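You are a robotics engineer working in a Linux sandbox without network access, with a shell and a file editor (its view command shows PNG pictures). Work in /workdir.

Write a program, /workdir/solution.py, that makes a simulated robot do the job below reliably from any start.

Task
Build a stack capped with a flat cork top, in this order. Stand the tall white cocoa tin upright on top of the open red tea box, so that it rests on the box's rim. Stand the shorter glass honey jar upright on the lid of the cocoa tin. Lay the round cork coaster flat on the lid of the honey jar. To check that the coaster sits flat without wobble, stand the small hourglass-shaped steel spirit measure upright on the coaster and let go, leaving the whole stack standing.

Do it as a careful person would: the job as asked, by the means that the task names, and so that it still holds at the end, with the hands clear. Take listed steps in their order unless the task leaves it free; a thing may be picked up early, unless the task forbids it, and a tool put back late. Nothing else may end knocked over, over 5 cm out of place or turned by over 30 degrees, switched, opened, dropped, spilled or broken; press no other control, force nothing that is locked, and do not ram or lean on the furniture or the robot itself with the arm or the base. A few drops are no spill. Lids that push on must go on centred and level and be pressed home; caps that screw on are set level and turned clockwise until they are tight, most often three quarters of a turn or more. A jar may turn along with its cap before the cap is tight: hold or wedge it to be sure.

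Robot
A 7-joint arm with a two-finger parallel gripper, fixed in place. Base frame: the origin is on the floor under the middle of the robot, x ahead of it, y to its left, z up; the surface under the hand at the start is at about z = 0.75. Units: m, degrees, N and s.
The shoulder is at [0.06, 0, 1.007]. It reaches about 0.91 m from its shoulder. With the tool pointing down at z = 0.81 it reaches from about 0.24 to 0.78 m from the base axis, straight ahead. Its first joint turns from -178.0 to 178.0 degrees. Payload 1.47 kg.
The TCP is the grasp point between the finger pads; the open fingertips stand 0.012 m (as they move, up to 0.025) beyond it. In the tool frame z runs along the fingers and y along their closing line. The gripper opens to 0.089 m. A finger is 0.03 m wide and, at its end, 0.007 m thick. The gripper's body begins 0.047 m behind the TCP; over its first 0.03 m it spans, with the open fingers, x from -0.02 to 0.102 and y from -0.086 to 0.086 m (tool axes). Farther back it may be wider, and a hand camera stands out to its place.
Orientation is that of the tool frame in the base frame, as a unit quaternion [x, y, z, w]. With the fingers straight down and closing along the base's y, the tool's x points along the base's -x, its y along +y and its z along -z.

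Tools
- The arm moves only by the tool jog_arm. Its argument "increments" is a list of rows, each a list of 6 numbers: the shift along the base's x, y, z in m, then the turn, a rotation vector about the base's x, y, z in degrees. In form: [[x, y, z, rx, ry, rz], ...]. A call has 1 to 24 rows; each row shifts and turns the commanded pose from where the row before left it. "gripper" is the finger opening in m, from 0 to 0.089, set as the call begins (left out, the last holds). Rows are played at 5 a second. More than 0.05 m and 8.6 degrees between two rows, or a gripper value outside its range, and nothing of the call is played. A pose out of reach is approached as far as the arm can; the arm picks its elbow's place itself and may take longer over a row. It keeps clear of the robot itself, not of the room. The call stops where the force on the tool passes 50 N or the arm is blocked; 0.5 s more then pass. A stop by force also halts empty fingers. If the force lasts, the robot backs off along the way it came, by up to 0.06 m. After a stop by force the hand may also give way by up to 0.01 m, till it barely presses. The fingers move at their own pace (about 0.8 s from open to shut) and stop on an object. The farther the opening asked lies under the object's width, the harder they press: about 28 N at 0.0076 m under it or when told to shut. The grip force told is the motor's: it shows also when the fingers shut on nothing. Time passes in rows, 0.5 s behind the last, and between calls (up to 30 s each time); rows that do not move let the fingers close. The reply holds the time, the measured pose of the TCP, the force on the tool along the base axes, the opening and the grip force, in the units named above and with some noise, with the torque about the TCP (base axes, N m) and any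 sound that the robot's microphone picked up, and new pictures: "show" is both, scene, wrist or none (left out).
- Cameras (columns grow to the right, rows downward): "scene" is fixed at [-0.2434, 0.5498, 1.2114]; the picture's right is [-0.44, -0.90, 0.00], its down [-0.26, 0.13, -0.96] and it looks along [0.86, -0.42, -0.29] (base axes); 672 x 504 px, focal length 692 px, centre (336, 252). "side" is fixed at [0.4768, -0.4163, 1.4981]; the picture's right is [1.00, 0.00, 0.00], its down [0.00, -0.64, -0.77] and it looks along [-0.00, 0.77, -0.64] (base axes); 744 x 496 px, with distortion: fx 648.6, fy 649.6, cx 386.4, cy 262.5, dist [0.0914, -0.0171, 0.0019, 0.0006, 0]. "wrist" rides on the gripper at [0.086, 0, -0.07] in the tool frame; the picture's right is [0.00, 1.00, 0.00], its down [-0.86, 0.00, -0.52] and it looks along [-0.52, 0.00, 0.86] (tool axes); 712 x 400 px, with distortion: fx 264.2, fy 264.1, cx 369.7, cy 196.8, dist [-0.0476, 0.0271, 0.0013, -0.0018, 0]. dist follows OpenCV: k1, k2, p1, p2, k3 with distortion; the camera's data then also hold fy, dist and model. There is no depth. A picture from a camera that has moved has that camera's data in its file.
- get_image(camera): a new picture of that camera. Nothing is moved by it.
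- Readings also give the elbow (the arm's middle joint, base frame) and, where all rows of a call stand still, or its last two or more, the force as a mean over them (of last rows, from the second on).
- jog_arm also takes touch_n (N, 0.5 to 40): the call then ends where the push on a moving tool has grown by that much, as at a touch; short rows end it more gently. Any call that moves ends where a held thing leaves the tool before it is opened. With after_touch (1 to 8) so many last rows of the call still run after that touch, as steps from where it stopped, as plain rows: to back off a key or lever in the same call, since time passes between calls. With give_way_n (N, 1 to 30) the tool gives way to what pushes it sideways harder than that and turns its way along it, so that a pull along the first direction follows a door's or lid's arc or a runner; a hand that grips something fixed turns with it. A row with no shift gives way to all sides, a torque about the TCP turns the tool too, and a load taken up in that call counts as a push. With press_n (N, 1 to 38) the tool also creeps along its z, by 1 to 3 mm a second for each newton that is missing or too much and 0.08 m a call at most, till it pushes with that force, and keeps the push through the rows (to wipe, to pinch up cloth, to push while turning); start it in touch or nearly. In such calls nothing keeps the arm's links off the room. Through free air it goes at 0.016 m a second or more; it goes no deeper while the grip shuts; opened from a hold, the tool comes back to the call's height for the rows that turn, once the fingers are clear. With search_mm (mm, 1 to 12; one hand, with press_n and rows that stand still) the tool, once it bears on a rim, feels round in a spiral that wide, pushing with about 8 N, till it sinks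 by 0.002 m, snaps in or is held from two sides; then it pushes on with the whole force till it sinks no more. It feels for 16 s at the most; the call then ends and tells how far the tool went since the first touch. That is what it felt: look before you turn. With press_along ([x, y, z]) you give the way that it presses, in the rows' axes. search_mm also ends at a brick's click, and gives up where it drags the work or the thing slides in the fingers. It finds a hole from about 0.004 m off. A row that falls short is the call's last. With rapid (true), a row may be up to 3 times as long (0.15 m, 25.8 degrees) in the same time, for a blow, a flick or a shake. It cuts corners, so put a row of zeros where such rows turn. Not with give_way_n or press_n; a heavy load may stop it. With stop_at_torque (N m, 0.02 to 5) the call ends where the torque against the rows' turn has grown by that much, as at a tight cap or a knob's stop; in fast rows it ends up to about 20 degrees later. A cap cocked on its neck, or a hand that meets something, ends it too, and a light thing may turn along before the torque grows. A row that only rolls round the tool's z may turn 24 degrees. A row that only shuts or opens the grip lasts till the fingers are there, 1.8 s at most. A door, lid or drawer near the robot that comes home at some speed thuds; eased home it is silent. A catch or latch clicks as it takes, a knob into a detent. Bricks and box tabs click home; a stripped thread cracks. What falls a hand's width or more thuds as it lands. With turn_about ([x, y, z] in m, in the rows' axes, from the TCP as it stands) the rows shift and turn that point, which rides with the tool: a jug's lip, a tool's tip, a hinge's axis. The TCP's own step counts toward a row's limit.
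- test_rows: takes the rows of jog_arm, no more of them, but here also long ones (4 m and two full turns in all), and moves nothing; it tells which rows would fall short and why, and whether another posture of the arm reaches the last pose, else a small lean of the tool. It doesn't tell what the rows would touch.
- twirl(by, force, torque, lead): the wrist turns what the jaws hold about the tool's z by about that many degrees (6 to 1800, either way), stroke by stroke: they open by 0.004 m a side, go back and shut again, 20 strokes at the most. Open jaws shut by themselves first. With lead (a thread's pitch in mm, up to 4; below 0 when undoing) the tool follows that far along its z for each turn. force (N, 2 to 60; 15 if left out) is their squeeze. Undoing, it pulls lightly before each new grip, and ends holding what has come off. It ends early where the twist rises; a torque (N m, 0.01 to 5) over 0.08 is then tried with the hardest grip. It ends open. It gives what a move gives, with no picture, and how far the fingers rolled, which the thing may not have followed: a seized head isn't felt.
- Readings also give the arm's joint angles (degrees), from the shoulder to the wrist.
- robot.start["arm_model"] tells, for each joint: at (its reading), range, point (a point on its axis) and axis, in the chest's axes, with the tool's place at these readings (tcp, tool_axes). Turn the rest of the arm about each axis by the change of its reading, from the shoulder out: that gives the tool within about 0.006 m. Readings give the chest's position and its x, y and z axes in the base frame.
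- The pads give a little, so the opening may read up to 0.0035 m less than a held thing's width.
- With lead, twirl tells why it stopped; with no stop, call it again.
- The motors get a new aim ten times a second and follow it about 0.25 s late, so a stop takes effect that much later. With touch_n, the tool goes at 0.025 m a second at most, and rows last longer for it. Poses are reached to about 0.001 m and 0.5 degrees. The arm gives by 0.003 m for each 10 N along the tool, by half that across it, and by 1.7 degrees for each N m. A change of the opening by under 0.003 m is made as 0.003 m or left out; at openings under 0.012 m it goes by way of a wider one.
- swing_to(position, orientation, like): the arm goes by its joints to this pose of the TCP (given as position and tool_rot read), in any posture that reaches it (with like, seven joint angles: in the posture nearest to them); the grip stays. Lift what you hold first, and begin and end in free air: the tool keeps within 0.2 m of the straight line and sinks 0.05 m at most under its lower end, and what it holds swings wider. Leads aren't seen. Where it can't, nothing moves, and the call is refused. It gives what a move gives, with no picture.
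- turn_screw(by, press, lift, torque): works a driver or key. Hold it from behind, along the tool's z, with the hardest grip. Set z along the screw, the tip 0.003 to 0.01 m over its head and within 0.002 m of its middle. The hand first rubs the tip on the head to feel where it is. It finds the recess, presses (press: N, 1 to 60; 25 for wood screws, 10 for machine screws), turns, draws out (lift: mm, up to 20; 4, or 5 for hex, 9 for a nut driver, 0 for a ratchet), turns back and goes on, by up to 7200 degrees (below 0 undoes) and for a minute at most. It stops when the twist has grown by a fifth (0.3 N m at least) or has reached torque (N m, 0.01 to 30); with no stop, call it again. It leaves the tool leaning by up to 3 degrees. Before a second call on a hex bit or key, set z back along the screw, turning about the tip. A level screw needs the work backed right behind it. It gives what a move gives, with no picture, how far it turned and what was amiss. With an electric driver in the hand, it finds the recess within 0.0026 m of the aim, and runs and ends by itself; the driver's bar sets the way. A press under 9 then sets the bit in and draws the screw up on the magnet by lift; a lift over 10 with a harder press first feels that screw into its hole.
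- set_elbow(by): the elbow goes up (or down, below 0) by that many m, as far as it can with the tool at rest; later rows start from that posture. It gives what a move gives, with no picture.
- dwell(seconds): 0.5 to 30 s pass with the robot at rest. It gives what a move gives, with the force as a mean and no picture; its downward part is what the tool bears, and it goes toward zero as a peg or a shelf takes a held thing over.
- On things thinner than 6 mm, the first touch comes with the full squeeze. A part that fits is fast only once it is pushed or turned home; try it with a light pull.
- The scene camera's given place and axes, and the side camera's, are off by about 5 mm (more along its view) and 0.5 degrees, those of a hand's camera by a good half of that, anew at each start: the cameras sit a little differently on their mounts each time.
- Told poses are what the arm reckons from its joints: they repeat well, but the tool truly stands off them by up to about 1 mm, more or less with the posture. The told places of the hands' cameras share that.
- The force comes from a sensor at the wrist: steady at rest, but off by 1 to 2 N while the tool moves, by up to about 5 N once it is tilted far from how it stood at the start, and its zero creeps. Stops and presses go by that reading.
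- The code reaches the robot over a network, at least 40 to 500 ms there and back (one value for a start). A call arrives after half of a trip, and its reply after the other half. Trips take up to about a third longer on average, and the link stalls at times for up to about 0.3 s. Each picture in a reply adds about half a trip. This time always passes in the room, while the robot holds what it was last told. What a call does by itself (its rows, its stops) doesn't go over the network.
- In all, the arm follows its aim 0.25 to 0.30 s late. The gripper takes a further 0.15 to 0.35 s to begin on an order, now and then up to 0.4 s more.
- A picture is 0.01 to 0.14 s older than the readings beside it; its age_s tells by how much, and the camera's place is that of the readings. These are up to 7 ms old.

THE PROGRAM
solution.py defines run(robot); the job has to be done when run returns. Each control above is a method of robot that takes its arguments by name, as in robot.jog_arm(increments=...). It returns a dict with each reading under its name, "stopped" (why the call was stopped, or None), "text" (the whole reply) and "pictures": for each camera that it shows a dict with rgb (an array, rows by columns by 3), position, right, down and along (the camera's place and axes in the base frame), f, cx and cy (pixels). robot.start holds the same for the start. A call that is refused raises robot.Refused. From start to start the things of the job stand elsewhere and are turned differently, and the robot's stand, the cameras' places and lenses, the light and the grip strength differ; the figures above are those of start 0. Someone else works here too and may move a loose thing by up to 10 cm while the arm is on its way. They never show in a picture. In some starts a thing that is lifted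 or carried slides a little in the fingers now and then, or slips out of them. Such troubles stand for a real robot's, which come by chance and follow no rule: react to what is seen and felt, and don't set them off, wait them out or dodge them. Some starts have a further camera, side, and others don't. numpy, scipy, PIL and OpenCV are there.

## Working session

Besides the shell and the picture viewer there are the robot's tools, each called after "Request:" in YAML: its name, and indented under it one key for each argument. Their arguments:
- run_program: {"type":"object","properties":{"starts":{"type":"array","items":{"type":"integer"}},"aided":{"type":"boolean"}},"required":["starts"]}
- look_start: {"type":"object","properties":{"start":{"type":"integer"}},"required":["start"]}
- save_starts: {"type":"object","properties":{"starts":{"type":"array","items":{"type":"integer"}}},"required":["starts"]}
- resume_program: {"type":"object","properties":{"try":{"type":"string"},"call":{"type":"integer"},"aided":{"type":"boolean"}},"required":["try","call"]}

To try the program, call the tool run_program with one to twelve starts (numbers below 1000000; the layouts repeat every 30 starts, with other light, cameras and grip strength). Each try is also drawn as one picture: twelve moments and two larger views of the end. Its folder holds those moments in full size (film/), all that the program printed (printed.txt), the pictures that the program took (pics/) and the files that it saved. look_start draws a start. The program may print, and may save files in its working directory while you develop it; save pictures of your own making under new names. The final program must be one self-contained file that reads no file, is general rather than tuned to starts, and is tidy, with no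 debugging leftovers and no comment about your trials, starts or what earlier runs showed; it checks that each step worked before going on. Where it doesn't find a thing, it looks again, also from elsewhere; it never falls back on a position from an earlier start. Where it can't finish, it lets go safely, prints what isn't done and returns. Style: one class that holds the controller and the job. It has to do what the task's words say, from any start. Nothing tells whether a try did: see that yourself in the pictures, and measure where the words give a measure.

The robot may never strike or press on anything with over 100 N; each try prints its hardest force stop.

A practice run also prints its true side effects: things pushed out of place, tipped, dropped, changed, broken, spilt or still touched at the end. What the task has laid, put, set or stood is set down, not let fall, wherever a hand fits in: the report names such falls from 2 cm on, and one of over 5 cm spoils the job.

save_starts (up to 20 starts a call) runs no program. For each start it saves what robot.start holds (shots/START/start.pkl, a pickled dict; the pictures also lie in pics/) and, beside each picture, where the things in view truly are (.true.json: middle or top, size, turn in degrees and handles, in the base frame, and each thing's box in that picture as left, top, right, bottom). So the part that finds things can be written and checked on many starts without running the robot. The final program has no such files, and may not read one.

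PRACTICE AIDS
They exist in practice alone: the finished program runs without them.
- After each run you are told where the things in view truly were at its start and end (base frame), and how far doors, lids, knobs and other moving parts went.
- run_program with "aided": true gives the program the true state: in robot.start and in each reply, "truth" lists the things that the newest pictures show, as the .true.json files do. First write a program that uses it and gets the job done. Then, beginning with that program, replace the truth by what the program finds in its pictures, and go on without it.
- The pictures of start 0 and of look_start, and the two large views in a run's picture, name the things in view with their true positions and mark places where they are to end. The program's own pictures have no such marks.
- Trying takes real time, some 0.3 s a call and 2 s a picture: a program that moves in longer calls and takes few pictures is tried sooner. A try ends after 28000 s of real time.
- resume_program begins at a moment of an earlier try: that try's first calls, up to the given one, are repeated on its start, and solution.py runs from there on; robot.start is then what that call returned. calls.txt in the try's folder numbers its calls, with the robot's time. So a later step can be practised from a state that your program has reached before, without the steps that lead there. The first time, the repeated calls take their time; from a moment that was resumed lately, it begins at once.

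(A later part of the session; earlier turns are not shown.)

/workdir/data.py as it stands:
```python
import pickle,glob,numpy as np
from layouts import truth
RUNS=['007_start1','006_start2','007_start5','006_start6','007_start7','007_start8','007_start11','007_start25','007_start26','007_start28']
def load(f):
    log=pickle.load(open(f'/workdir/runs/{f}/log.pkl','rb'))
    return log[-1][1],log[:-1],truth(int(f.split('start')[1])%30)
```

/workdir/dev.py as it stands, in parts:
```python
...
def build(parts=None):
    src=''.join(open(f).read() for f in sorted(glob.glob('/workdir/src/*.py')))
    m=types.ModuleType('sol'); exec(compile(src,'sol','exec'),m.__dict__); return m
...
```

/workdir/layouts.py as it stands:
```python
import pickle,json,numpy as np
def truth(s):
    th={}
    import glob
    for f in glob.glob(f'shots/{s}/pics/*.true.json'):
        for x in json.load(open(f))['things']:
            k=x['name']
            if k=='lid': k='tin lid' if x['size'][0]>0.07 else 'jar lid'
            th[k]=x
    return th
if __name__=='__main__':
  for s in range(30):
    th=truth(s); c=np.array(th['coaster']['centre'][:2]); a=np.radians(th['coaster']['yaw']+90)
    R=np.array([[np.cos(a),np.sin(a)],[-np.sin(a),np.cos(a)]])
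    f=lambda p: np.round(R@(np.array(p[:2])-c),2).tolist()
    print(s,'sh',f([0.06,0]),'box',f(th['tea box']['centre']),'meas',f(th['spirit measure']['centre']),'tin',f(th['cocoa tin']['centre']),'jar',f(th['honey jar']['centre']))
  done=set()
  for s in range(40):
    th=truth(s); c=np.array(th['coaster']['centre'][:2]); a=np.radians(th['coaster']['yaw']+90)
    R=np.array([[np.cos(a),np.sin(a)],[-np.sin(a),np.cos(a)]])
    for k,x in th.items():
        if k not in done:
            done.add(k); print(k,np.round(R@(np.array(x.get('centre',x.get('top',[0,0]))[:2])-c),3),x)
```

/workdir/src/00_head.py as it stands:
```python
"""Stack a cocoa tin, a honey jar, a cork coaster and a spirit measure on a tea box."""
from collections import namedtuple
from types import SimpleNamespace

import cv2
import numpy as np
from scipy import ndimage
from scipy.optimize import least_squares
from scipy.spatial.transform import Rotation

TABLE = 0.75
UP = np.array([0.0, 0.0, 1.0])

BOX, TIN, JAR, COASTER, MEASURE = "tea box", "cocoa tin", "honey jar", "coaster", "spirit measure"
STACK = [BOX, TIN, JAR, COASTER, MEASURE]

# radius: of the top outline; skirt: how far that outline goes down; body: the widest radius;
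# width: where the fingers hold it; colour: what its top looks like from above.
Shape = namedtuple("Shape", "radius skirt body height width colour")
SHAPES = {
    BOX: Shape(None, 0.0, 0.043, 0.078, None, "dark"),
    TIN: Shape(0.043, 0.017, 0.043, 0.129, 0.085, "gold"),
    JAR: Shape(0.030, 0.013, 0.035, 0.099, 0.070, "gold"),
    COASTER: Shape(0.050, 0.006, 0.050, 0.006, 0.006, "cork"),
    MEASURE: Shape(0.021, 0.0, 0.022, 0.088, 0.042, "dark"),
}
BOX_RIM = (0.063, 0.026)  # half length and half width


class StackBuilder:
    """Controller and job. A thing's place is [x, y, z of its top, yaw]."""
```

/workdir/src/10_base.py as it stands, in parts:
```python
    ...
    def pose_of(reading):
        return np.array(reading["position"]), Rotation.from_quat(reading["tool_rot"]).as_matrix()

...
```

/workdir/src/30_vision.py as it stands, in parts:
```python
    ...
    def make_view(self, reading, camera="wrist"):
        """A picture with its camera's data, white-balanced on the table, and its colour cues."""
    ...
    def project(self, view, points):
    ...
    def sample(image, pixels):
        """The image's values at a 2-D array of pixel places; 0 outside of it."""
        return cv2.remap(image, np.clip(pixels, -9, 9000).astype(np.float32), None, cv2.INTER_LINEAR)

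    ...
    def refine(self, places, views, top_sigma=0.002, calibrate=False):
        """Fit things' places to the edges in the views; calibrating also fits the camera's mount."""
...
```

View /workdir/view/a.jpg

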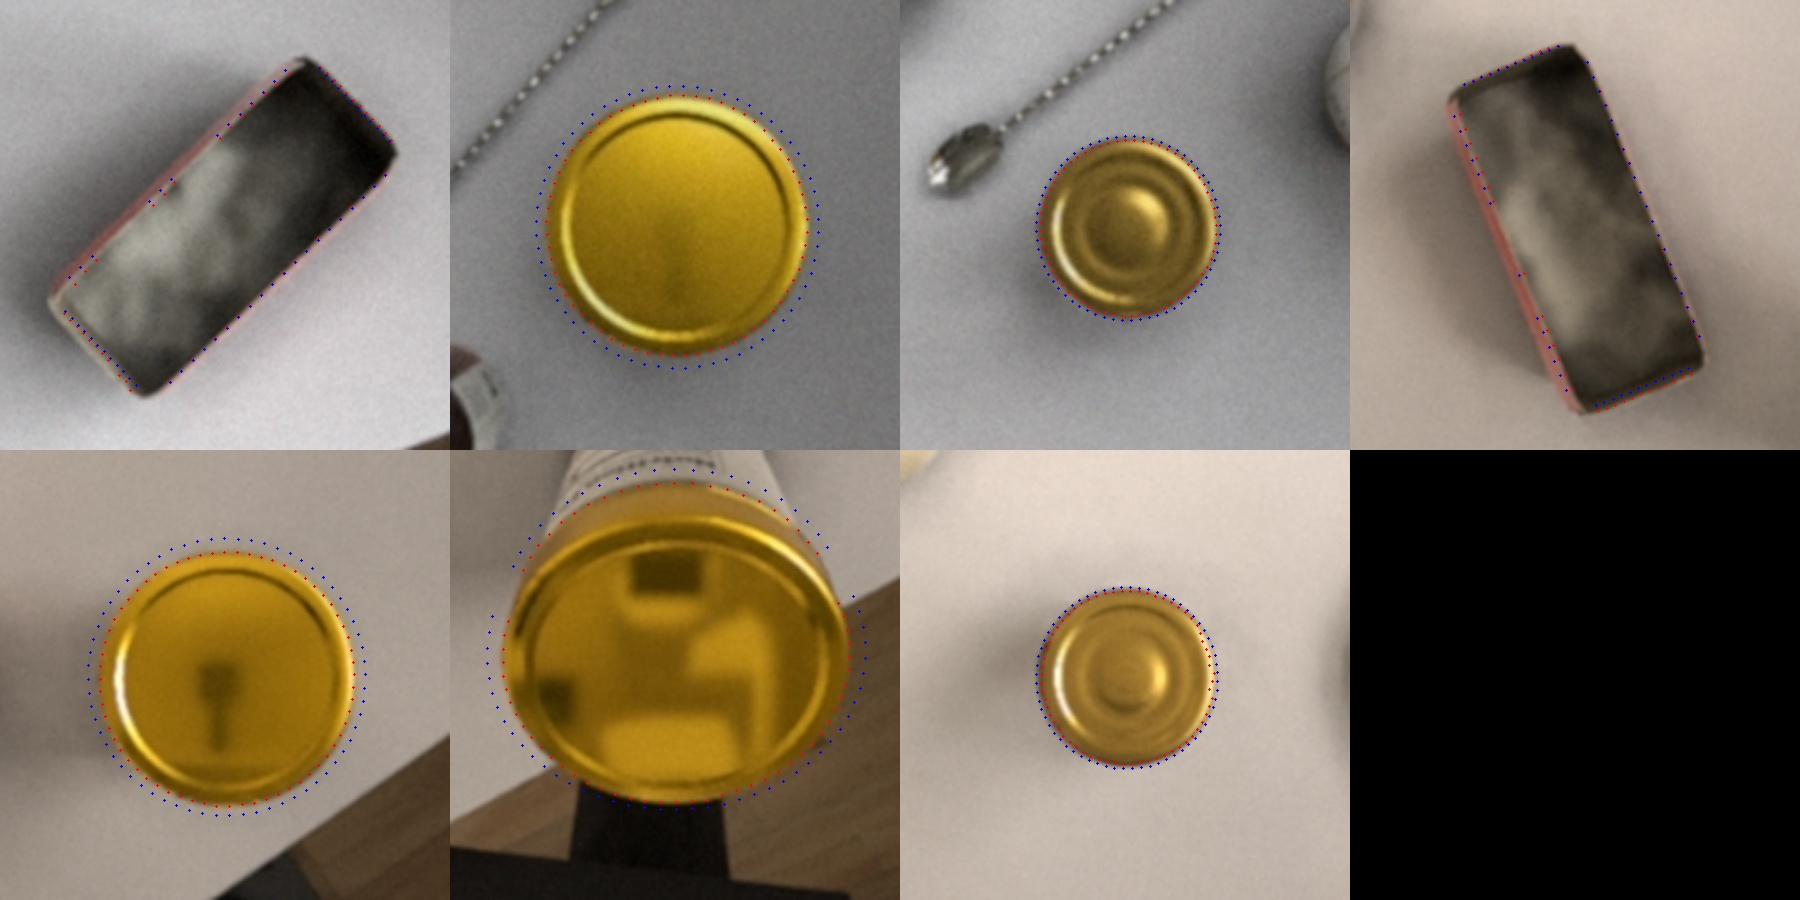

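```bash
cd /workdir; sed -i 's/TIN: Shape(0.043, 0.017,/TIN: Shape(0.040, 0.018,/; s/JAR: Shape(0.030, 0.013,/JAR: Shape(0.0286, 0.014,/; s/COASTER: Shape(0.050, 0.006,/COASTER: Shape(0.0495, 0.005,/; s/BOX_RIM = (0.063, 0.026)/BOX_RIM = (0.064, 0.0255)/' src/00_head.py
cat > t9.py <<'E'
from data import *; import dev,time,types,sys
from scipy import ndimage
m=dev.build(); np.set_printoptions(precision=1,suppress=True,linewidth=170)
KEY={m.BOX:'tea box',m.TIN:'tin lid',m.JAR:'jar lid',m.COASTER:'coaster',m.MEASURE:'spirit measure'}
def fingers(b,log,V):
    out=[]
    for side in(-1,1):
        res=[]
        for x,z0,z1 in[(None,0,0)]:
            prof=[]
            for (t,r),v in zip(log,V):
                p,R=b.pose_of(r); ys=np.arange(.036,.054,.0002)
                P=np.array([[(x,side*y,.012) for y in ys] for x in np.linspace(-.008,.008,7)])
                prof.append(b.sample(v.rgb,b.project(v,P@R.T+p)).mean((0,2)))
            g=-ndimage.gaussian_filter1d(np.median(prof,0),2,order=1); res=ys[g.argmax()]
        out.append(res)
    return (out[1]-out[0])/2*1000,(out[1]+out[0])/2*1000
for f in RUNS:
    st,log,th=load(f); b=m.StackBuilder(types.SimpleNamespace(start=st))
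    T={n:np.r_[th[k]['centre'][:2],th[k]['foot_top_z'][1],np.radians(th[k]['yaw'])] for n,k in KEY.items()}
    V=[b.make_view(r) for t,r in log]; print(f[4:],'raw',np.array(fingers(b,log,V)))
    for vs in (V[:6],V[:6]+V[10:12],V):
        b.mount_error[:]=0
        Q=b.refine(T,vs,calibrate=True,top_sigma=.001)
        print('    ',*[1000*(Q[n][:3]-T[n][:3]) for n in m.STACK],'cal',1000*b.mount_error,'fing',np.array(fingers(b,log,V)))
E
python3 t9.py
```

```text
start1 raw [ 3.9 41.9]
     [-0.6 -0.7  1.3] [ 0.4 -0.2 -1.2] [ 1.  -0.3 -0.7] [ 1.  -0.2 -0.6] [ 0.8 -0.3  0. ] cal [-3.   3.6 -5.6  0.5 -1.9 -2.1] fing [ 1.  45.2]
     [-0.6 -0.8  1.9] [ 0.3 -0.4 -1.2] [ 1.1 -0.6 -1.7] [ 1.  -0.4 -1.3] [ 0.9 -0.4 -0.1] cal [-3.5  1.7 -4.9 -3.8 -0.5 -1.5] fing [ 0.6 44.6]
     [-0.7 -0.8  2.4] [ 0.4  0.1 -1.5] [ 0.5  0.1 -1.5] [ 0.1  0.  -1.1] [ 0.4 -0.2  0. ] cal [-4.   1.8 -4.7 -4.5 -0.3 -2.9] fing [ 0.1 44.5]
start2 raw [ 1.2 44.6]
     [-1.6 -0.3  1.3] [-0.2 -0.3 -0.7] [-0.5 -1.2 -0.7] [-0.  -0.4 -0.5] [ 0.3 -0.9  0.2] cal [-0.8  0.9 -0.1 -3.4  4.5  3.9] fing [ 0.9 45.1]
     [-1.8  0.6  1.8] [-0.2  0.3 -0.8] [-0.9 -0.7 -0.8] [-0.5  0.3 -0.8] [-0.3 -0.4  0.3] cal [-1.5  0.1 -0.2 -4.7  4.4  2.9] fing [ 0.3 44.9]
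     [-1.2  0.7  2.4] [ 0.2  0.5 -1.2] [-0.5 -0.1 -0.6] [-0.2  0.8 -0.6] [-0.3 -0.   0.4] cal [-1.8 -0.2 -0.6 -4.3  4.7  2.4] fing [ 0. 45.]
start5 raw [ 0.8 42.2]
     [-1.7  0.4  0.7] [ 0.3  0.3 -0.4] [-0.3  1.2 -0.7] [-0.7  1.1 -0.7] [-0.9  0.8  0.4] cal [-0.6  6.1 -3.6 -2.  -0.9  3.9] fing [ 0.  45.4]
     [-1.6  0.8  1.9] [-0.   0.1 -0.4] [-0.9  0.3 -1.5] [-0.8  0.1 -1.3] [-0.7  0.3  0.3] cal [ 0.   6.3 -2.5 -2.5 -0.8  5.1] fing [ 0.6 45. ]
     [-1.7  0.7  2.3] [ 0.1  0.6 -0.4] [-1.1  1.  -1.3] [-1.3  0.5 -1.3] [-1.   0.1 -0.4] cal [-0.8  6.3 -2.3 -2.8 -0.4  4.1] fing [-0.1 44.9]
start6 raw [-1.2 45.8]
     [-0.2 -1.9  1. ] [-1.4 -0.3  0.3] [-0.7 -1.  -0.4] [ 0.1 -1.1 -0.8] [-0.1  0.2 -0.3] cal [ 0.8  0.3 -0.1  1.8  4.2  1.1] fing [ 0.1 45.7]
     [-0.  -2.   1.1] [-1.  -0.6  0.1] [-0.5 -1.2 -0.4] [ 0.3 -1.1 -0.6] [ 0.1  0.2 -0.1] cal [ 1.1  0.3 -0.2  2.   3.9  1.2] fing [ 0.4 45.8]
     [ 0.5 -2.6  0.7] [-0.9 -1.  -0.2] [-0.5 -1.8 -0.3] [ 0.5 -1.7 -0.6] [ 0.6 -0.7  0.1] cal [ 1.2 -0.5 -0.2  0.3  4.5  2. ] fing [ 0.6 45.6]
start7 raw [ 3.5 43.1]
     [ 1.2 -0.5  2. ] [-0.6  0.  -0.9] [ 0.1  0.2 -1.1] [-0.2  0.1 -0.8] [ 0.7 -0.5  0. ] cal [-2.8  0.7 -3.1 -5.   0.4 -4.3] fing [ 1. 45.]
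     [1.4 0.  2.2] [-0.3  0.5 -1. ] [ 0.4  1.4 -1.2] [-0.3  0.9 -0.8] [0.1 0.1 0.1] cal [-3.8 -0.3 -3.6 -6.1  1.  -5.3] fing [ 0.2 45. ]
     [ 1.7 -0.2  2. ] [-0.1  0.5 -1.1] [ 0.3  0.4 -0.7] [ 0.1  0.5 -1.1] [0.4 0.1 0. ] cal [-4.  -0.3 -3.3 -6.   1.9 -4.2] fing [ 0.  44.8]
start8 raw [ 2.5 43.9]
     [ 0.9 -0.4  1. ] [-0.  -0.9 -0.5] [ 1.9 -2.5 -0.2] [ 2.2 -1.8 -0.1] [ 2.  -1.5  0.4] cal [-1.3 -0.6 -3.4 -4.2 -0.2  4. ] fing [ 1.1 45.5]
     [ 0.7 -0.2  0.6] [-0.3 -0.9 -0.7] [ 1.3 -2.3 -0.5] [ 1.9 -1.7 -0.6] [ 1.7 -1.5 -0. ] cal [-1.4 -0.3 -2.6 -3.8 -0.7  3.6] fing [ 1.  45.2]
     [0.8 0.9 0.8] [ 0.7  0.3 -1.3] [ 1.3 -0.8 -0.8] [ 1.6 -0.5 -0.9] [ 1.1 -0.5 -0.2] cal [-2.2 -1.7 -2.5 -5.  -0.9  1.1] fing [ 0.2 44.8]
start11 raw [-1.1 42.7]
     [-1.5 -1.6  0.8] [-0.9  0.1 -0.5] [-1.5 -1.1 -0.6] [-0.3 -1.  -0.4] [-1.2 -0.6  0. ] cal [ 1.5  2.  -4.9 -0.4  0.5  3.6] fing [ 0.3 45.5]
     [-0.2 -1.4  2.4] [ 1.  -0.6 -0.3] [ 0.7 -1.1 -0.3] [ 1.8 -0.7 -0.6] [ 0.5  0.1 -0.1] cal [ 2.2  0.3 -5.7 -0.7  0.8  5. ] fing [ 1.1 45.5]
     [-1.4 -1.   2.2] [ 0.2  0.7 -0.8] [-0.8  0.2 -1.1] [ 0.  -0.2 -1. ] [-0.8  0.2 -0.2] cal [ 0.8  0.7 -4.8 -1.1  1.1  2.6] fing [-0.2 45.2]
start25 raw [ 4.8 48.6]
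     [ 0.4 -0.4  1.5] [-0.5  0.1 -0.8] [-0.8 -0.9 -0.1] [-0.3 -0.6 -0.2] [-0.2 -0.5  0.2] cal [-4.1 -2.9  5.2 -3.8  0.5  2.4] fing [ 0.7 45.5]
     [ 0.8 -0.4  2. ] [-0.6 -0.3 -1.2] [-0.5 -1.  -0.3] [ 0.  -0.7 -0.4] [ 0.1 -0.5  0.2] cal [-3.8 -3.3  5.2 -4.5  0.3  2.5] fing [ 3.8 42.6]
     [1.4 0.2 2.3] [ 0.4  0.3 -0.9] [ 0.3  0.3 -0.7] [ 0.3  0.3 -0.8] [ 0.4  0.2 -0.3] cal [-4.7 -4.7  5.5 -5.4  1.2  1.6] fing [ 0.2 44.8]
start26 raw [ 1.6 42.2]
     [0.3 1.6 1.1] [ 0.3 -0.1 -1. ] [-0.3  0.  -0.9] [-0.1  0.  -0.6] [ 0.2  0.4 -0.5] cal [-1.7  1.  -5.3  0.4 -2.4 -2.2] fing [-0.3 44.9]
     [0.5 1.4 0.9] [ 0.  -0.8 -1. ] [-0.1 -0.5 -1.1] [ 0.3 -0.4 -1. ] [ 0.5  0.1 -0.9] cal [-1.9  1.  -5.2  0.2 -1.5 -1.2] fing [-0.4 44.8]
     [0.7 0.8 0.8] [ 0.3 -1.  -1.3] [-0.  -0.8 -1.7] [ 0.4 -0.7 -1.5] [ 0.7 -0.4 -1. ] cal [-1.6  0.4 -4.8 -1.1 -1.5 -1.1] fing [-0.1 44.5]
start28 raw [-2.4 46. ]
     [-0.7  2.3  1.5] [-1.1  0.4 -0.5] [-0.6  0.7 -0.8] [-1.2  1.1 -1.3] [-0.7  0.1 -0.3] cal [ 2.6  0.8  2.5  2.1 -6.  -6.2] fing [-0.5 44.9]
     [-1.   2.3  1.2] [-1.2  0.5 -1.1] [-0.9  0.9 -1. ] [-1.4  1.1 -1.8] [-0.8  0.2 -0.8] cal [ 2.2  1.1  3.1  2.8 -5.5 -6.4] fing [-0.8 44.6]
     [0.5 1.6 1.2] [-0.2  0.1 -1.5] [ 0.3  0.3 -1. ] [ 0.1  0.9 -1.8] [ 0.4  0.1 -0.2] cal [ 3.   0.7  3.   3.5 -5.4 -5.2] fing [ 0.  44.6]
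```

```bash
cd /workdir && ls && cat src/00_head.py src/10_base.py src/30_vision.py
```

```text
__pycache__
caps.py
data.py
dev.py
exlib.py
kin.py
layouts.py
mm.py
mont.py
pics
plotlay.py
runs
shots
solution.py
src
start0
summ.py
summ.txt
t1.py
t2.py
t3.py
t4.py
t5.py
t6.py
t7.py
t8.py
t9.py
view
"""Stack a cocoa tin, a honey jar, a cork coaster and a spirit measure on a tea box."""
from collections import namedtuple
from types import SimpleNamespace

import cv2
import numpy as np
from scipy import ndimage
from scipy.optimize import least_squares
from scipy.spatial.transform import Rotation

TABLE = 0.75
UP = np.array([0.0, 0.0, 1.0])

BOX, TIN, JAR, COASTER, MEASURE = "tea box", "cocoa tin", "honey jar", "coaster", "spirit measure"
STACK = [BOX, TIN, JAR, COASTER, MEASURE]

# radius: of the top outline; skirt: how far that outline goes down; body: the widest radius;
# width: where the fingers hold it; colour: what its top looks like from above.
Shape = namedtuple("Shape", "radius skirt body height width colour")
SHAPES = {
    BOX: Shape(None, 0.0, 0.043, 0.078, None, "dark"),
    TIN: Shape(0.040, 0.018, 0.043, 0.129, 0.085, "gold"),
    JAR: Shape(0.0286, 0.014, 0.035, 0.099, 0.070, "gold"),
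    COASTER: Shape(0.0495, 0.005, 0.050, 0.006, 0.006, "cork"),
    MEASURE: Shape(0.021, 0.0, 0.022, 0.088, 0.042, "dark"),
}
BOX_RIM = (0.064, 0.0255)  # half length and half width


class StackBuilder:
    """Controller and job. A thing's place is [x, y, z of its top, yaw]."""

    def __init__(self, robot):
        self.robot = robot
        self.reading = robot.start
        position, rotation = self.pose_of(robot.start)
        self.mount = rotation.T @ (robot.start["pictures"]["wrist"]["position"] - position)
        self.mount_error = np.zeros(6)
        self.held = None

    @staticmethod
    def pose_of(reading):
        return np.array(reading["position"]), Rotation.from_quat(reading["tool_rot"]).as_matrix()

    @staticmethod
    def fingertip(opening):
        """How far the fingertips stand beyond the TCP; they advance as they shut."""
        return 0.025 - 0.013 * (opening / 0.089) ** 2.5

    # ------------------------------------------------------------------ pictures

    def make_view(self, reading, camera="wrist"):
        """A picture with its camera's data, white-balanced on the table, and its colour cues."""
        shot = reading["pictures"][camera]
        view = SimpleNamespace(
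            on_hand=camera == "wrist",
            axes=np.array([shot["right"], shot["down"], shot["along"]]).T,
            origin=np.array(shot["position"], float),
            focal=np.array([shot["f"], shot.get("fy", shot["f"])]),
            centre=np.array([shot["cx"], shot["cy"]]),
            dist=shot.get("dist", np.zeros(5)),
            usable=np.ones(shot["rgb"].shape[:2], np.uint8))
        if view.on_hand:
            position, rotation = self.pose_of(reading)
            view.origin = position + rotation @ self.mount
            self.mask_hand(view, reading)

        rgb = shot["rgb"].astype(np.float32)
        sample = rgb[::3, ::3][view.usable[::3, ::3] > 0]
        sample = sample[np.ptp(sample, axis=1) < 0.25 * sample.max(axis=1)]
        sample = sample[sample.mean(axis=1) >= np.percentile(sample.mean(axis=1), 40)]
        unclipped = sample[sample.max(axis=1) <= max(250, sample.max(axis=1).min())]
        white = np.median(unclipped, axis=0)
        view.rgb = rgb / (white / white.mean() * np.median(sample))

        hue, saturation, value = cv2.split(cv2.cvtColor(view.rgb, cv2.COLOR_RGB2HSV))
        band = self.band
        glare = rgb.min(axis=2) > 235
        view.cues = {
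            "gold": np.maximum(band(hue, 34, 39, 60, 66) * band(saturation, 0.25, 0.5), 0.4 * glare),
            "cork": band(hue, 20, 26, 37, 42) * band(saturation, 0.2, 0.33, 0.62, 0.75),
            "dark": 1 - band(value, 0.45, 0.85),
            "red": band((hue + 180) % 360, 155, 165, 190, 197) * band(saturation, 0.2, 0.4)}
        return view

    @staticmethod
    def band(values, *corners):
        """Soft test: 0 to 1 between the first two corners, back to 0 between the last two."""
        return np.interp(values, corners, (0, 1, 1, 0)[:len(corners)]).astype(np.float32)

    def mask_hand(self, view, reading):
        """Blank the fingers, the palm and the held thing in a view of the hand camera."""
        position, rotation = self.pose_of(reading)
        half = reading["opening"] / 2
        tip = self.fingertip(reading["opening"]) + 0.003
        parts = [[(x, y, z) for x in (-0.03, 0.024) for y in (-0.07, 0.07) for z in (-0.047, -0.06)]]
        for side in (-1, 1):
            inner = side * (half - 0.004)
            parts.append([(x, y, z) for x in (-0.019, 0.019) for y, z in (
                (inner, tip), (inner, -0.05), (side * (half + 0.013), tip), (side * (half + 0.02), -0.05))])
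            parts.append([(x, y, z) for x in (-0.019, 0.019) for y, z in (
                (inner, tip - 0.035), (inner, -0.05), (side * (half + 0.02), tip - 0.035), (side * 0.09, -0.047))])
        parts = [np.array(part) @ rotation.T + position for part in parts]
        if self.held:
            shape = SHAPES[self.held.name]
            angle = np.linspace(0, 2 * np.pi, 24)
            ring = (shape.body + 0.004) * np.c_[np.cos(angle), np.sin(angle), 0 * angle]
            hull = np.r_[ring + 0.002 * UP, ring - (shape.height + 0.004) * UP]
            parts.append((hull @ self.held.axes.T + self.held.top) @ rotation.T + position)
        for part in parts:
            pixels = np.clip(self.project(view, part), -3000, 3000).astype(np.int32)
            cv2.fillConvexPoly(view.usable, cv2.convexHull(pixels), 0)

    def camera_pose(self, view):
        """Place and axes of a view's camera, with the hand camera's mounting error taken out."""
        if not view.on_hand:
            return view.origin, view.axes
        return (view.origin + view.axes @ self.mount_error[:3],
                view.axes @ cv2.Rodrigues(self.mount_error[3:])[0])

    def project(self, view, points):
        origin, axes = self.camera_pose(view)
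        local = (points - origin) @ axes
        depth = np.maximum(local[..., 2], 1e-3)
        x, y = local[..., 0] / depth, local[..., 1] / depth
        r2 = np.minimum(x * x + y * y, 4.0)
        k1, k2, p1, p2, k3 = view.dist
        radial = 1 + r2 * (k1 + r2 * (k2 + r2 * k3))
        bent = np.stack([x * radial + 2 * p1 * x * y + p2 * (r2 + 2 * x * x),
                         y * radial + 2 * p2 * x * y + p1 * (r2 + 2 * y * y)], axis=-1)
        return bent * view.focal + view.centre

    @staticmethod
    def sample(image, pixels):
        """The image's values at a 2-D array of pixel places; 0 outside of it."""
        return cv2.remap(image, np.clip(pixels, -9, 9000).astype(np.float32), None, cv2.INTER_LINEAR)

    # ------------------------------------------------------------------ finding things

    @staticmethod
    def outline(name, yaw=0.0):
        """Points round a thing's top, from its middle, and their outward normals."""
        if name == BOX:
            length, width = BOX_RIM
            along, across = np.linspace(-0.85, 0.85, 20) * length, np.linspace(-0.7, 0.7, 12) * width
            points = np.r_[along + 1j * width, along - 1j * width, length + 1j * across, -length + 1j * across]
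            normals = np.repeat([1j, -1j, 1, -1], [20, 20, 12, 12])
        else:
            normals = np.exp(2j * np.pi * np.arange(64) / 64)
            points = SHAPES[name].radius * normals
        return [np.c_[z.real, z.imag, np.zeros(len(z))] for z in (points * np.exp(1j * yaw), normals * np.exp(1j * yaw))]

    def top_view(self, views, colour, grid):
        """Edge directions and a colour cue, averaged over the views, on a level grid of points."""
        total, weights = np.zeros(grid.shape[:2] + (3,), np.float32), np.zeros(grid.shape[:2], np.float32)
        for view in views:
            pixels = self.project(view, grid)
            ray = grid - view.origin
            weight = cv2.erode(self.sample(view.usable, pixels), np.ones((5, 5))) * ray[..., 2] ** 2
            weight = (weight / np.sum(ray ** 2, axis=-1) ** 2).astype(np.float32)
            flat = cv2.GaussianBlur(self.sample(view.rgb, pixels), (0, 0), 0.8)
            gx, gy = (cv2.Sobel(flat, -1, dx, 1 - dx, scale=0.125) for dx in (1, 0))
            xx, yy, xy = (cv2.GaussianBlur((a * b).mean(axis=2), (0, 0), 0.8) for a, b in ((gx, gx), (gy, gy), (gx, gy)))
            energy = xx + yy + 0.035 ** 2
            layers = [(xx - yy) / energy, 2 * xy / energy, self.sample(view.cues[colour], pixels)]
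            total += np.dstack(layers) * weight[..., None]
            weights += weight
        return cv2.split(total / (weights[..., None] + 0.05))

    def search(self, name, views, centre, span, tops, step=0.002):
        """The place within span of centre that looks most like the thing, and its score (0 to 1)."""
        half = int(0.09 / step)
        offsets = np.arange(-int(span / step) - half, int(span / step) + half + 1) * step
        best, best_place = -1.0, None
        for top in tops:
            grid = np.dstack(np.meshgrid(centre[0] + offsets, centre[1] + offsets) + (np.full((len(offsets),) * 2, top),))
            cos2, sin2, cue = self.top_view(views, SHAPES[name].colour, grid)
            for yaw in np.radians(np.arange(0, 180, 5)) if name == BOX else [0.0]:
                points, normals = self.outline(name, yaw)
                turn = 2 * np.arctan2(normals[:, 1], normals[:, 0])

                def gather(field, where, weights):
                    kernel = np.zeros((2 * half + 1,) * 2, np.float32)
                    cells = np.round(where[:, :2] / step).astype(int) + half
                    np.add.at(kernel, (cells[:, 1], cells[:, 0]), weights / len(where))
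                    return cv2.matchTemplate(field, kernel, cv2.TM_CCORR)

                edges = gather(cos2, points, np.cos(turn)) + gather(sin2, points, np.sin(turn))
                inside = gather(cue, np.r_[points - 0.004 * normals, 0.6 * points], 1.0)
                outside = gather(cue, points + 0.014 * normals, 1.0)
                score = np.sqrt(np.maximum(edges, 0) * np.maximum(inside - 0.5 * outside, 0))
                row, column = np.unravel_index(score.argmax(), score.shape)
                if score[row, column] > best:
                    best, best_place = score[row, column], np.r_[grid[row + half, column + half], yaw]
        return best_place, float(best)

    def match_outline(self, name, place, view, reach):
        """Edges in a view within reach (m) of the thing's outline, and how many were looked for."""
        shape = SHAPES[name]
        points, normals = self.outline(name, place[3])
        points += place[:3]
        facing = np.sum(normals * (self.camera_pose(view)[0] - points), axis=1) > 0
        drop = shape.skirt * facing
        points[:, 2] -= drop
        pixels = self.project(view, points)
        tangent = self.project(view, points + 0.001 * np.cross(UP, normals)) - pixels
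        across = tangent[:, ::-1] * [1, -1] / (np.linalg.norm(tangent, axis=1, keepdims=True) + 1e-9)
        across *= np.sign(np.sum(across * (self.project(view, points + 0.001 * normals) - pixels), axis=1))[:, None]

        limit = np.clip(reach * view.focal[0] / np.linalg.norm(place[:3] - view.origin), 2, 25)
        steps = np.arange(-np.ceil(limit) - 1, np.ceil(limit) + 1.1, 0.5)
        line = pixels[:, None] + steps[:, None] * across[:, None]
        visible = self.sample(view.usable, line).min(axis=1) > 0
        mix = [1, 1, 1] if shape.colour == "dark" else [-1.5, -0.5, 2]
        profile = self.sample(view.rgb, line) @ (np.array(mix) / 3)
        slope = ndimage.gaussian_filter1d(profile, 1.5, axis=1, order=1, mode="nearest") * 2
        peak = 1 + (slope * np.exp(-0.4 * (steps / limit) ** 2))[:, 1:-1].argmax(axis=1)
        before, at, after = (slope[np.arange(len(peak)), peak + k] for k in (-1, 0, 1))
        shift = np.clip(0.5 * (after - before) / np.maximum(2 * at - before - after, 1e-6), -1, 1)
        edge = pixels + (steps[peak] + 0.5 * shift)[:, None] * across
        good = visible & (at > 0.02)
        return SimpleNamespace(name=name, view=view, index=np.flatnonzero(good), drop=drop[good],
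                               edge=edge[good], across=across[good], sought=visible.sum())

    def misfit(self, match, place):
        """Distances (px) of the matched edges from the outline of a thing at this place."""
        points = self.outline(match.name, place[3])[0][match.index] + place[:3] - match.drop[:, None] * UP
        return np.sum((self.project(match.view, points) - match.edge) * match.across, axis=1)

    def refine(self, places, views, top_sigma=0.002, calibrate=False):
        """Fit things' places to the edges in the views; calibrating also fits the camera's mount."""
        names = list(places)
        first = np.concatenate([places[name] for name in names] + [np.zeros(6)] * calibrate)
        sigma = np.concatenate([[0.03, 0.03, 0.02 if name == COASTER else top_sigma, 0.5] for name in names]
                               + [[0.003] * 3, [0.005] * 3] * calibrate)
        guess = first.copy()
        if calibrate:
            guess[-6:] = self.mount_error

        def unpack(values):
            if calibrate:
                self.mount_error = values[-6:].copy()
            return {name: values[4 * i:4 * i + 4].copy() for i, name in enumerate(names)}

        def residuals(values, matches, softness):
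            now = unpack(values)
            errors = np.concatenate([self.misfit(match, now[match.name]) for match in matches] + [[]])
            return np.r_[errors / np.sqrt(1 + np.abs(errors) / softness) ** 1.5, (values - first) / sigma]

        for reach, softness in ((0.008, 3.0), (0.004, 1.5), (0.003, 1.0)):
            matches = [self.match_outline(name, place, view, reach)
                       for name, place in unpack(guess).items() for view in views]
            matches = [match for match in matches if len(match.index) >= max(12, 0.5 * match.sought)]
            guess = least_squares(residuals, guess, x_scale=sigma, max_nfev=12, args=(matches, softness)).x
        return unpack(guess)

    def support(self, name, place, view):
        """How many outline points a view can show, and the share of them that lie on an edge."""
        match = self.match_outline(name, place, view, 0.005)
        tolerance = max(1.2, 0.0015 * view.focal[0] / np.linalg.norm(place[:3] - view.origin))
        return match.sought, np.sum(np.abs(self.misfit(match, place)) < tolerance) / max(match.sought, 1)
```

```bash
cd /workdir && cat kin.py exlib.py layouts.py data.py dev.py solution.py t9.py; ls runs
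```

```text
import numpy as np
from scipy.spatial.transform import Rotation as Rot
class Arm:
    def __init__(s,start):
        m=start['arm_model']; A=np.array(start['chest axes']).T; o=np.array(start['chest position'])
        s.q0=np.radians(m['at']); s.lim=np.radians(m['range'])
        s.pt=np.array(m['point'])@A.T+o; s.ax=np.array(m['axis'])@A.T; s.ax/=np.linalg.norm(s.ax,axis=1)[:,None]
        s.p0=A@np.array(m['tcp'])+o; s.R0=Rot.from_matrix(A@np.array(m['tool_axes']).T).as_matrix()
    def links(s,q):
        q=np.atleast_2d(q); n=len(q); R=np.tile(np.eye(3),(n,1,1)); t=np.zeros((n,3)); Rs=[];ts=[]
        for i in range(7):
            Q=Rot.from_rotvec((q[:,i]-s.q0[i])[:,None]*s.ax[i]).as_matrix()
            t=t+np.einsum('nij,nj->ni',R,s.pt[i]-Q@s.pt[i]); R=R@Q; Rs.append(R); ts.append(t)
        return np.stack(Rs,1),np.stack(ts,1)
    def fk(s,q):
        R,t=s.links(q); p=R[:,6]@s.p0+t[:,6]
        ax=np.einsum('nkij,kj->nki',R,s.ax); pt=np.einsum('nkij,kj->nki',R,s.pt)+t
        J=np.concatenate([np.cross(ax,p[:,None]-pt),ax],2).transpose(0,2,1)
        return p,R[:,6]@s.R0,J
    def ik(s,q,p,R,it=40,W=None):
        q=np.atleast_2d(q).copy()
        for _ in range(it):
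            pp,RR,J=s.fk(q)
            e=np.c_[p-pp,Rot.from_matrix(R@RR.transpose(0,2,1)).as_rotvec()]
            Jt=J.transpose(0,2,1) if W is None else J.transpose(0,2,1)*W[:,None]
            d=(Jt@np.linalg.solve(J@Jt+1e-4*np.eye(6),e[...,None]))[...,0]
            d/=np.maximum(1,np.abs(d).max(1,keepdims=True)/.4)
            q=np.clip(q+d,s.lim[:,0],s.lim[:,1])
        return q,np.linalg.norm(e,axis=1)
import numpy as np, pickle, time
from scipy.spatial.transform import Rotation as Rot
def tool(az,pitch,roll=0):
    return (Rot.from_euler('z',az,degrees=True)*Rot.from_euler('y',180-pitch,degrees=True)*Rot.from_euler('z',180+roll,degrees=True)).as_matrix()
class Ex:
    def __init__(s,robot):
        s.r=robot; s.last=robot.start; s.log=[]
        s.p=np.array(s.last['position']); s.R=Rot.from_quat(s.last['tool_rot']).as_matrix()
    def note(s,r,tag=''):
        s.last=r
        print(tag,'t',r['time'],'p',r['position'],'q',r['joint angles'],'F',r['wrist_force'],'T',r['ft_torque'],'o',r['opening'],r['finger_force'],r['stopped'] or '')
        s.log.append((tag,r)); return r
    def sync(s):
        s.p=np.array(s.last['position']); s.R=Rot.from_quat(s.last['tool_rot']).as_matrix()
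    def go(s,p=None,R=None,step=0.03,tag='',**k):
        p=s.p if p is None else np.array(p,float); R=s.R if R is None else R
        d=p-s.p; w=Rot.from_matrix(R@s.R.T).as_rotvec(degrees=True)
        n=max(1,int(np.ceil(max(np.linalg.norm(d)/step,np.linalg.norm(w)/7))))
        row=(np.r_[d,w]/n).tolist()
        while n>0:
            m=min(n,24); n-=m
            kk=dict(k)
            if n>0: kk.pop('show',None)
            r=s.r.jog_arm(increments=[row]*m,**kk); s.note(r,tag)
            if r['stopped']: s.sync(); return r
        s.p=p; s.R=R; return r
    def grip(s,g,**k): return s.note(s.r.jog_arm(increments=[[0]*6]*3,gripper=g,**k),'grip')
    def truth(s,name):
        for t in s.r.start['truth']:
            if t['name']==name: return t
    def save(s): pickle.dump(s.log,open('log.pkl','wb'))
import pickle,json,numpy as np
def truth(s):
    th={}
    import glob
    for f in glob.glob(f'shots/{s}/pics/*.true.json'):
        for x in json.load(open(f))['things']:
            k=x['name']
            if k=='lid': k='tin lid' if x['size'][0]>0.07 else 'jar lid'
            th[k]=x
    return th
if __name__=='__main__':
  for s in range(30):
    th=truth(s); c=np.array(th['coaster']['centre'][:2]); a=np.radians(th['coaster']['yaw']+90)
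    R=np.array([[np.cos(a),np.sin(a)],[-np.sin(a),np.cos(a)]])
    f=lambda p: np.round(R@(np.array(p[:2])-c),2).tolist()
    print(s,'sh',f([0.06,0]),'box',f(th['tea box']['centre']),'meas',f(th['spirit measure']['centre']),'tin',f(th['cocoa tin']['centre']),'jar',f(th['honey jar']['centre']))
  done=set()
  for s in range(40):
    th=truth(s); c=np.array(th['coaster']['centre'][:2]); a=np.radians(th['coaster']['yaw']+90)
    R=np.array([[np.cos(a),np.sin(a)],[-np.sin(a),np.cos(a)]])
    for k,x in th.items():
        if k not in done:
            done.add(k); print(k,np.round(R@(np.array(x.get('centre',x.get('top',[0,0]))[:2])-c),3),x)
import pickle,glob,numpy as np
from layouts import truth
RUNS=['007_start1','006_start2','007_start5','006_start6','007_start7','007_start8','007_start11','007_start25','007_start26','007_start28']
def load(f):
    log=pickle.load(open(f'/workdir/runs/{f}/log.pkl','rb'))
    return log[-1][1],log[:-1],truth(int(f.split('start')[1])%30)
import glob,numpy as np,types,sys
def build(parts=None):
    src=''.join(open(f).read() for f in sorted(glob.glob('/workdir/src/*.py')))
    m=types.ModuleType('sol'); exec(compile(src,'sol','exec'),m.__dict__); return m
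if __name__=='__main__':
    open('/workdir/solution.py','w').write(''.join(open(f).read() for f in sorted(glob.glob('/workdir/src/*.py'))))
import sys,os
sys.path.insert(0,'/workdir')
from exlib import *
from kin import *
def run(robot):
    e=Ex(robot); a=Arm(robot.start)
    th={t['name']:t for t in robot.start['truth']}
    S=np.array([.06,0])
    azs=[np.degrees(np.arctan2(th[k]['centre'][1],th[k]['centre'][0]-.06)) for k in th if k in('cocoa tin','tea box','honey jar','coaster','spirit measure')]
    lo,hi=min(azs),max(azs)
    def swing(p,R,az):
        q,err=a.ik(np.radians([az,0,0,90,0,70,0]),p,R,60)
        try: robot.swing_to(position=list(p),orientation=Rot.from_matrix(R).as_quat().tolist(),like=np.degrees(q[0]).tolist())
        except robot.Refused: print('refused',np.degrees(q[0]).round())
    def shot(tag):
        r=robot.jog_arm(increments=[[0]*6],show='wrist'); e.log.append((tag,r))
    p=np.array(robot.start['position']); az=np.degrees(np.arctan2(p[1],p[0]-.06))
    swing([p[0],p[1],1.18],tool(az,0),az)
    for az,r,pitch in [(hi,.52,28),((lo+hi)/2,.6,31),(lo,.52,28),(lo,.36 if lo>-5 else .44,36),((lo+hi)/2,.33 if lo+hi>0 else .43,33),(hi,.36,38)]:
        swing([.06+r*np.cos(np.radians(az)),r*np.sin(np.radians(az)),1.14],tool(az,pitch),az); shot('survey')
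    for k in ('spirit measure','coaster','tea box','honey jar','cocoa tin'):
        c=np.array(th[k]['centre']); az=np.degrees(np.arctan2(c[1],c[0]-.06)); r=np.linalg.norm(c[:2]-S)
        R=tool(az,31); top=th[k]['foot_top_z'][1]
        p=np.array([c[0],c[1],max(top+.1,.96)])-R[:,2]*[1,1,0]*(.074+max(0,r-.75)*2)
        swing(p,R,az); shot(k)
    if r<.68:
        for roll in (0,-90,90):
            swing([c[0],c[1],.93],tool(az,0,roll),az); shot('tin%d'%roll)
    e.log.append(('start',robot.start))
    e.save()
from data import *; import dev,time,types,sys
from scipy import ndimage
m=dev.build(); np.set_printoptions(precision=1,suppress=True,linewidth=170)
KEY={m.BOX:'tea box',m.TIN:'tin lid',m.JAR:'jar lid',m.COASTER:'coaster',m.MEASURE:'spirit measure'}
def fingers(b,log,V):
    out=[]
    for side in(-1,1):
        res=[]
        for x,z0,z1 in[(None,0,0)]:
            prof=[]
            for (t,r),v in zip(log,V):
                p,R=b.pose_of(r); ys=np.arange(.036,.054,.0002)
                P=np.array([[(x,side*y,.012) for y in ys] for x in np.linspace(-.008,.008,7)])
                prof.append(b.sample(v.rgb,b.project(v,P@R.T+p)).mean((0,2)))
            g=-ndimage.gaussian_filter1d(np.median(prof,0),2,order=1); res=ys[g.argmax()]
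        out.append(res)
    return (out[1]-out[0])/2*1000,(out[1]+out[0])/2*1000
for f in RUNS:
    st,log,th=load(f); b=m.StackBuilder(types.SimpleNamespace(start=st))
    T={n:np.r_[th[k]['centre'][:2],th[k]['foot_top_z'][1],np.radians(th[k]['yaw'])] for n,k in KEY.items()}
    V=[b.make_view(r) for t,r in log]; print(f[4:],'raw',np.array(fingers(b,log,V)))
    for vs in (V[:6],V[:6]+V[10:12],V):
        b.mount_error[:]=0
        Q=b.refine(T,vs,calibrate=True,top_sigma=.001)
        print('    ',*[1000*(Q[n][:3]-T[n][:3]) for n in m.STACK],'cal',1000*b.mount_error,'fing',np.array(fingers(b,log,V)))
003_start0
004_start0
005_start4
006_start1
006_start2
006_start5
006_start6
007_start1
007_start11
007_start25
007_start26
007_start28
007_start5
007_start7
007_start8
```

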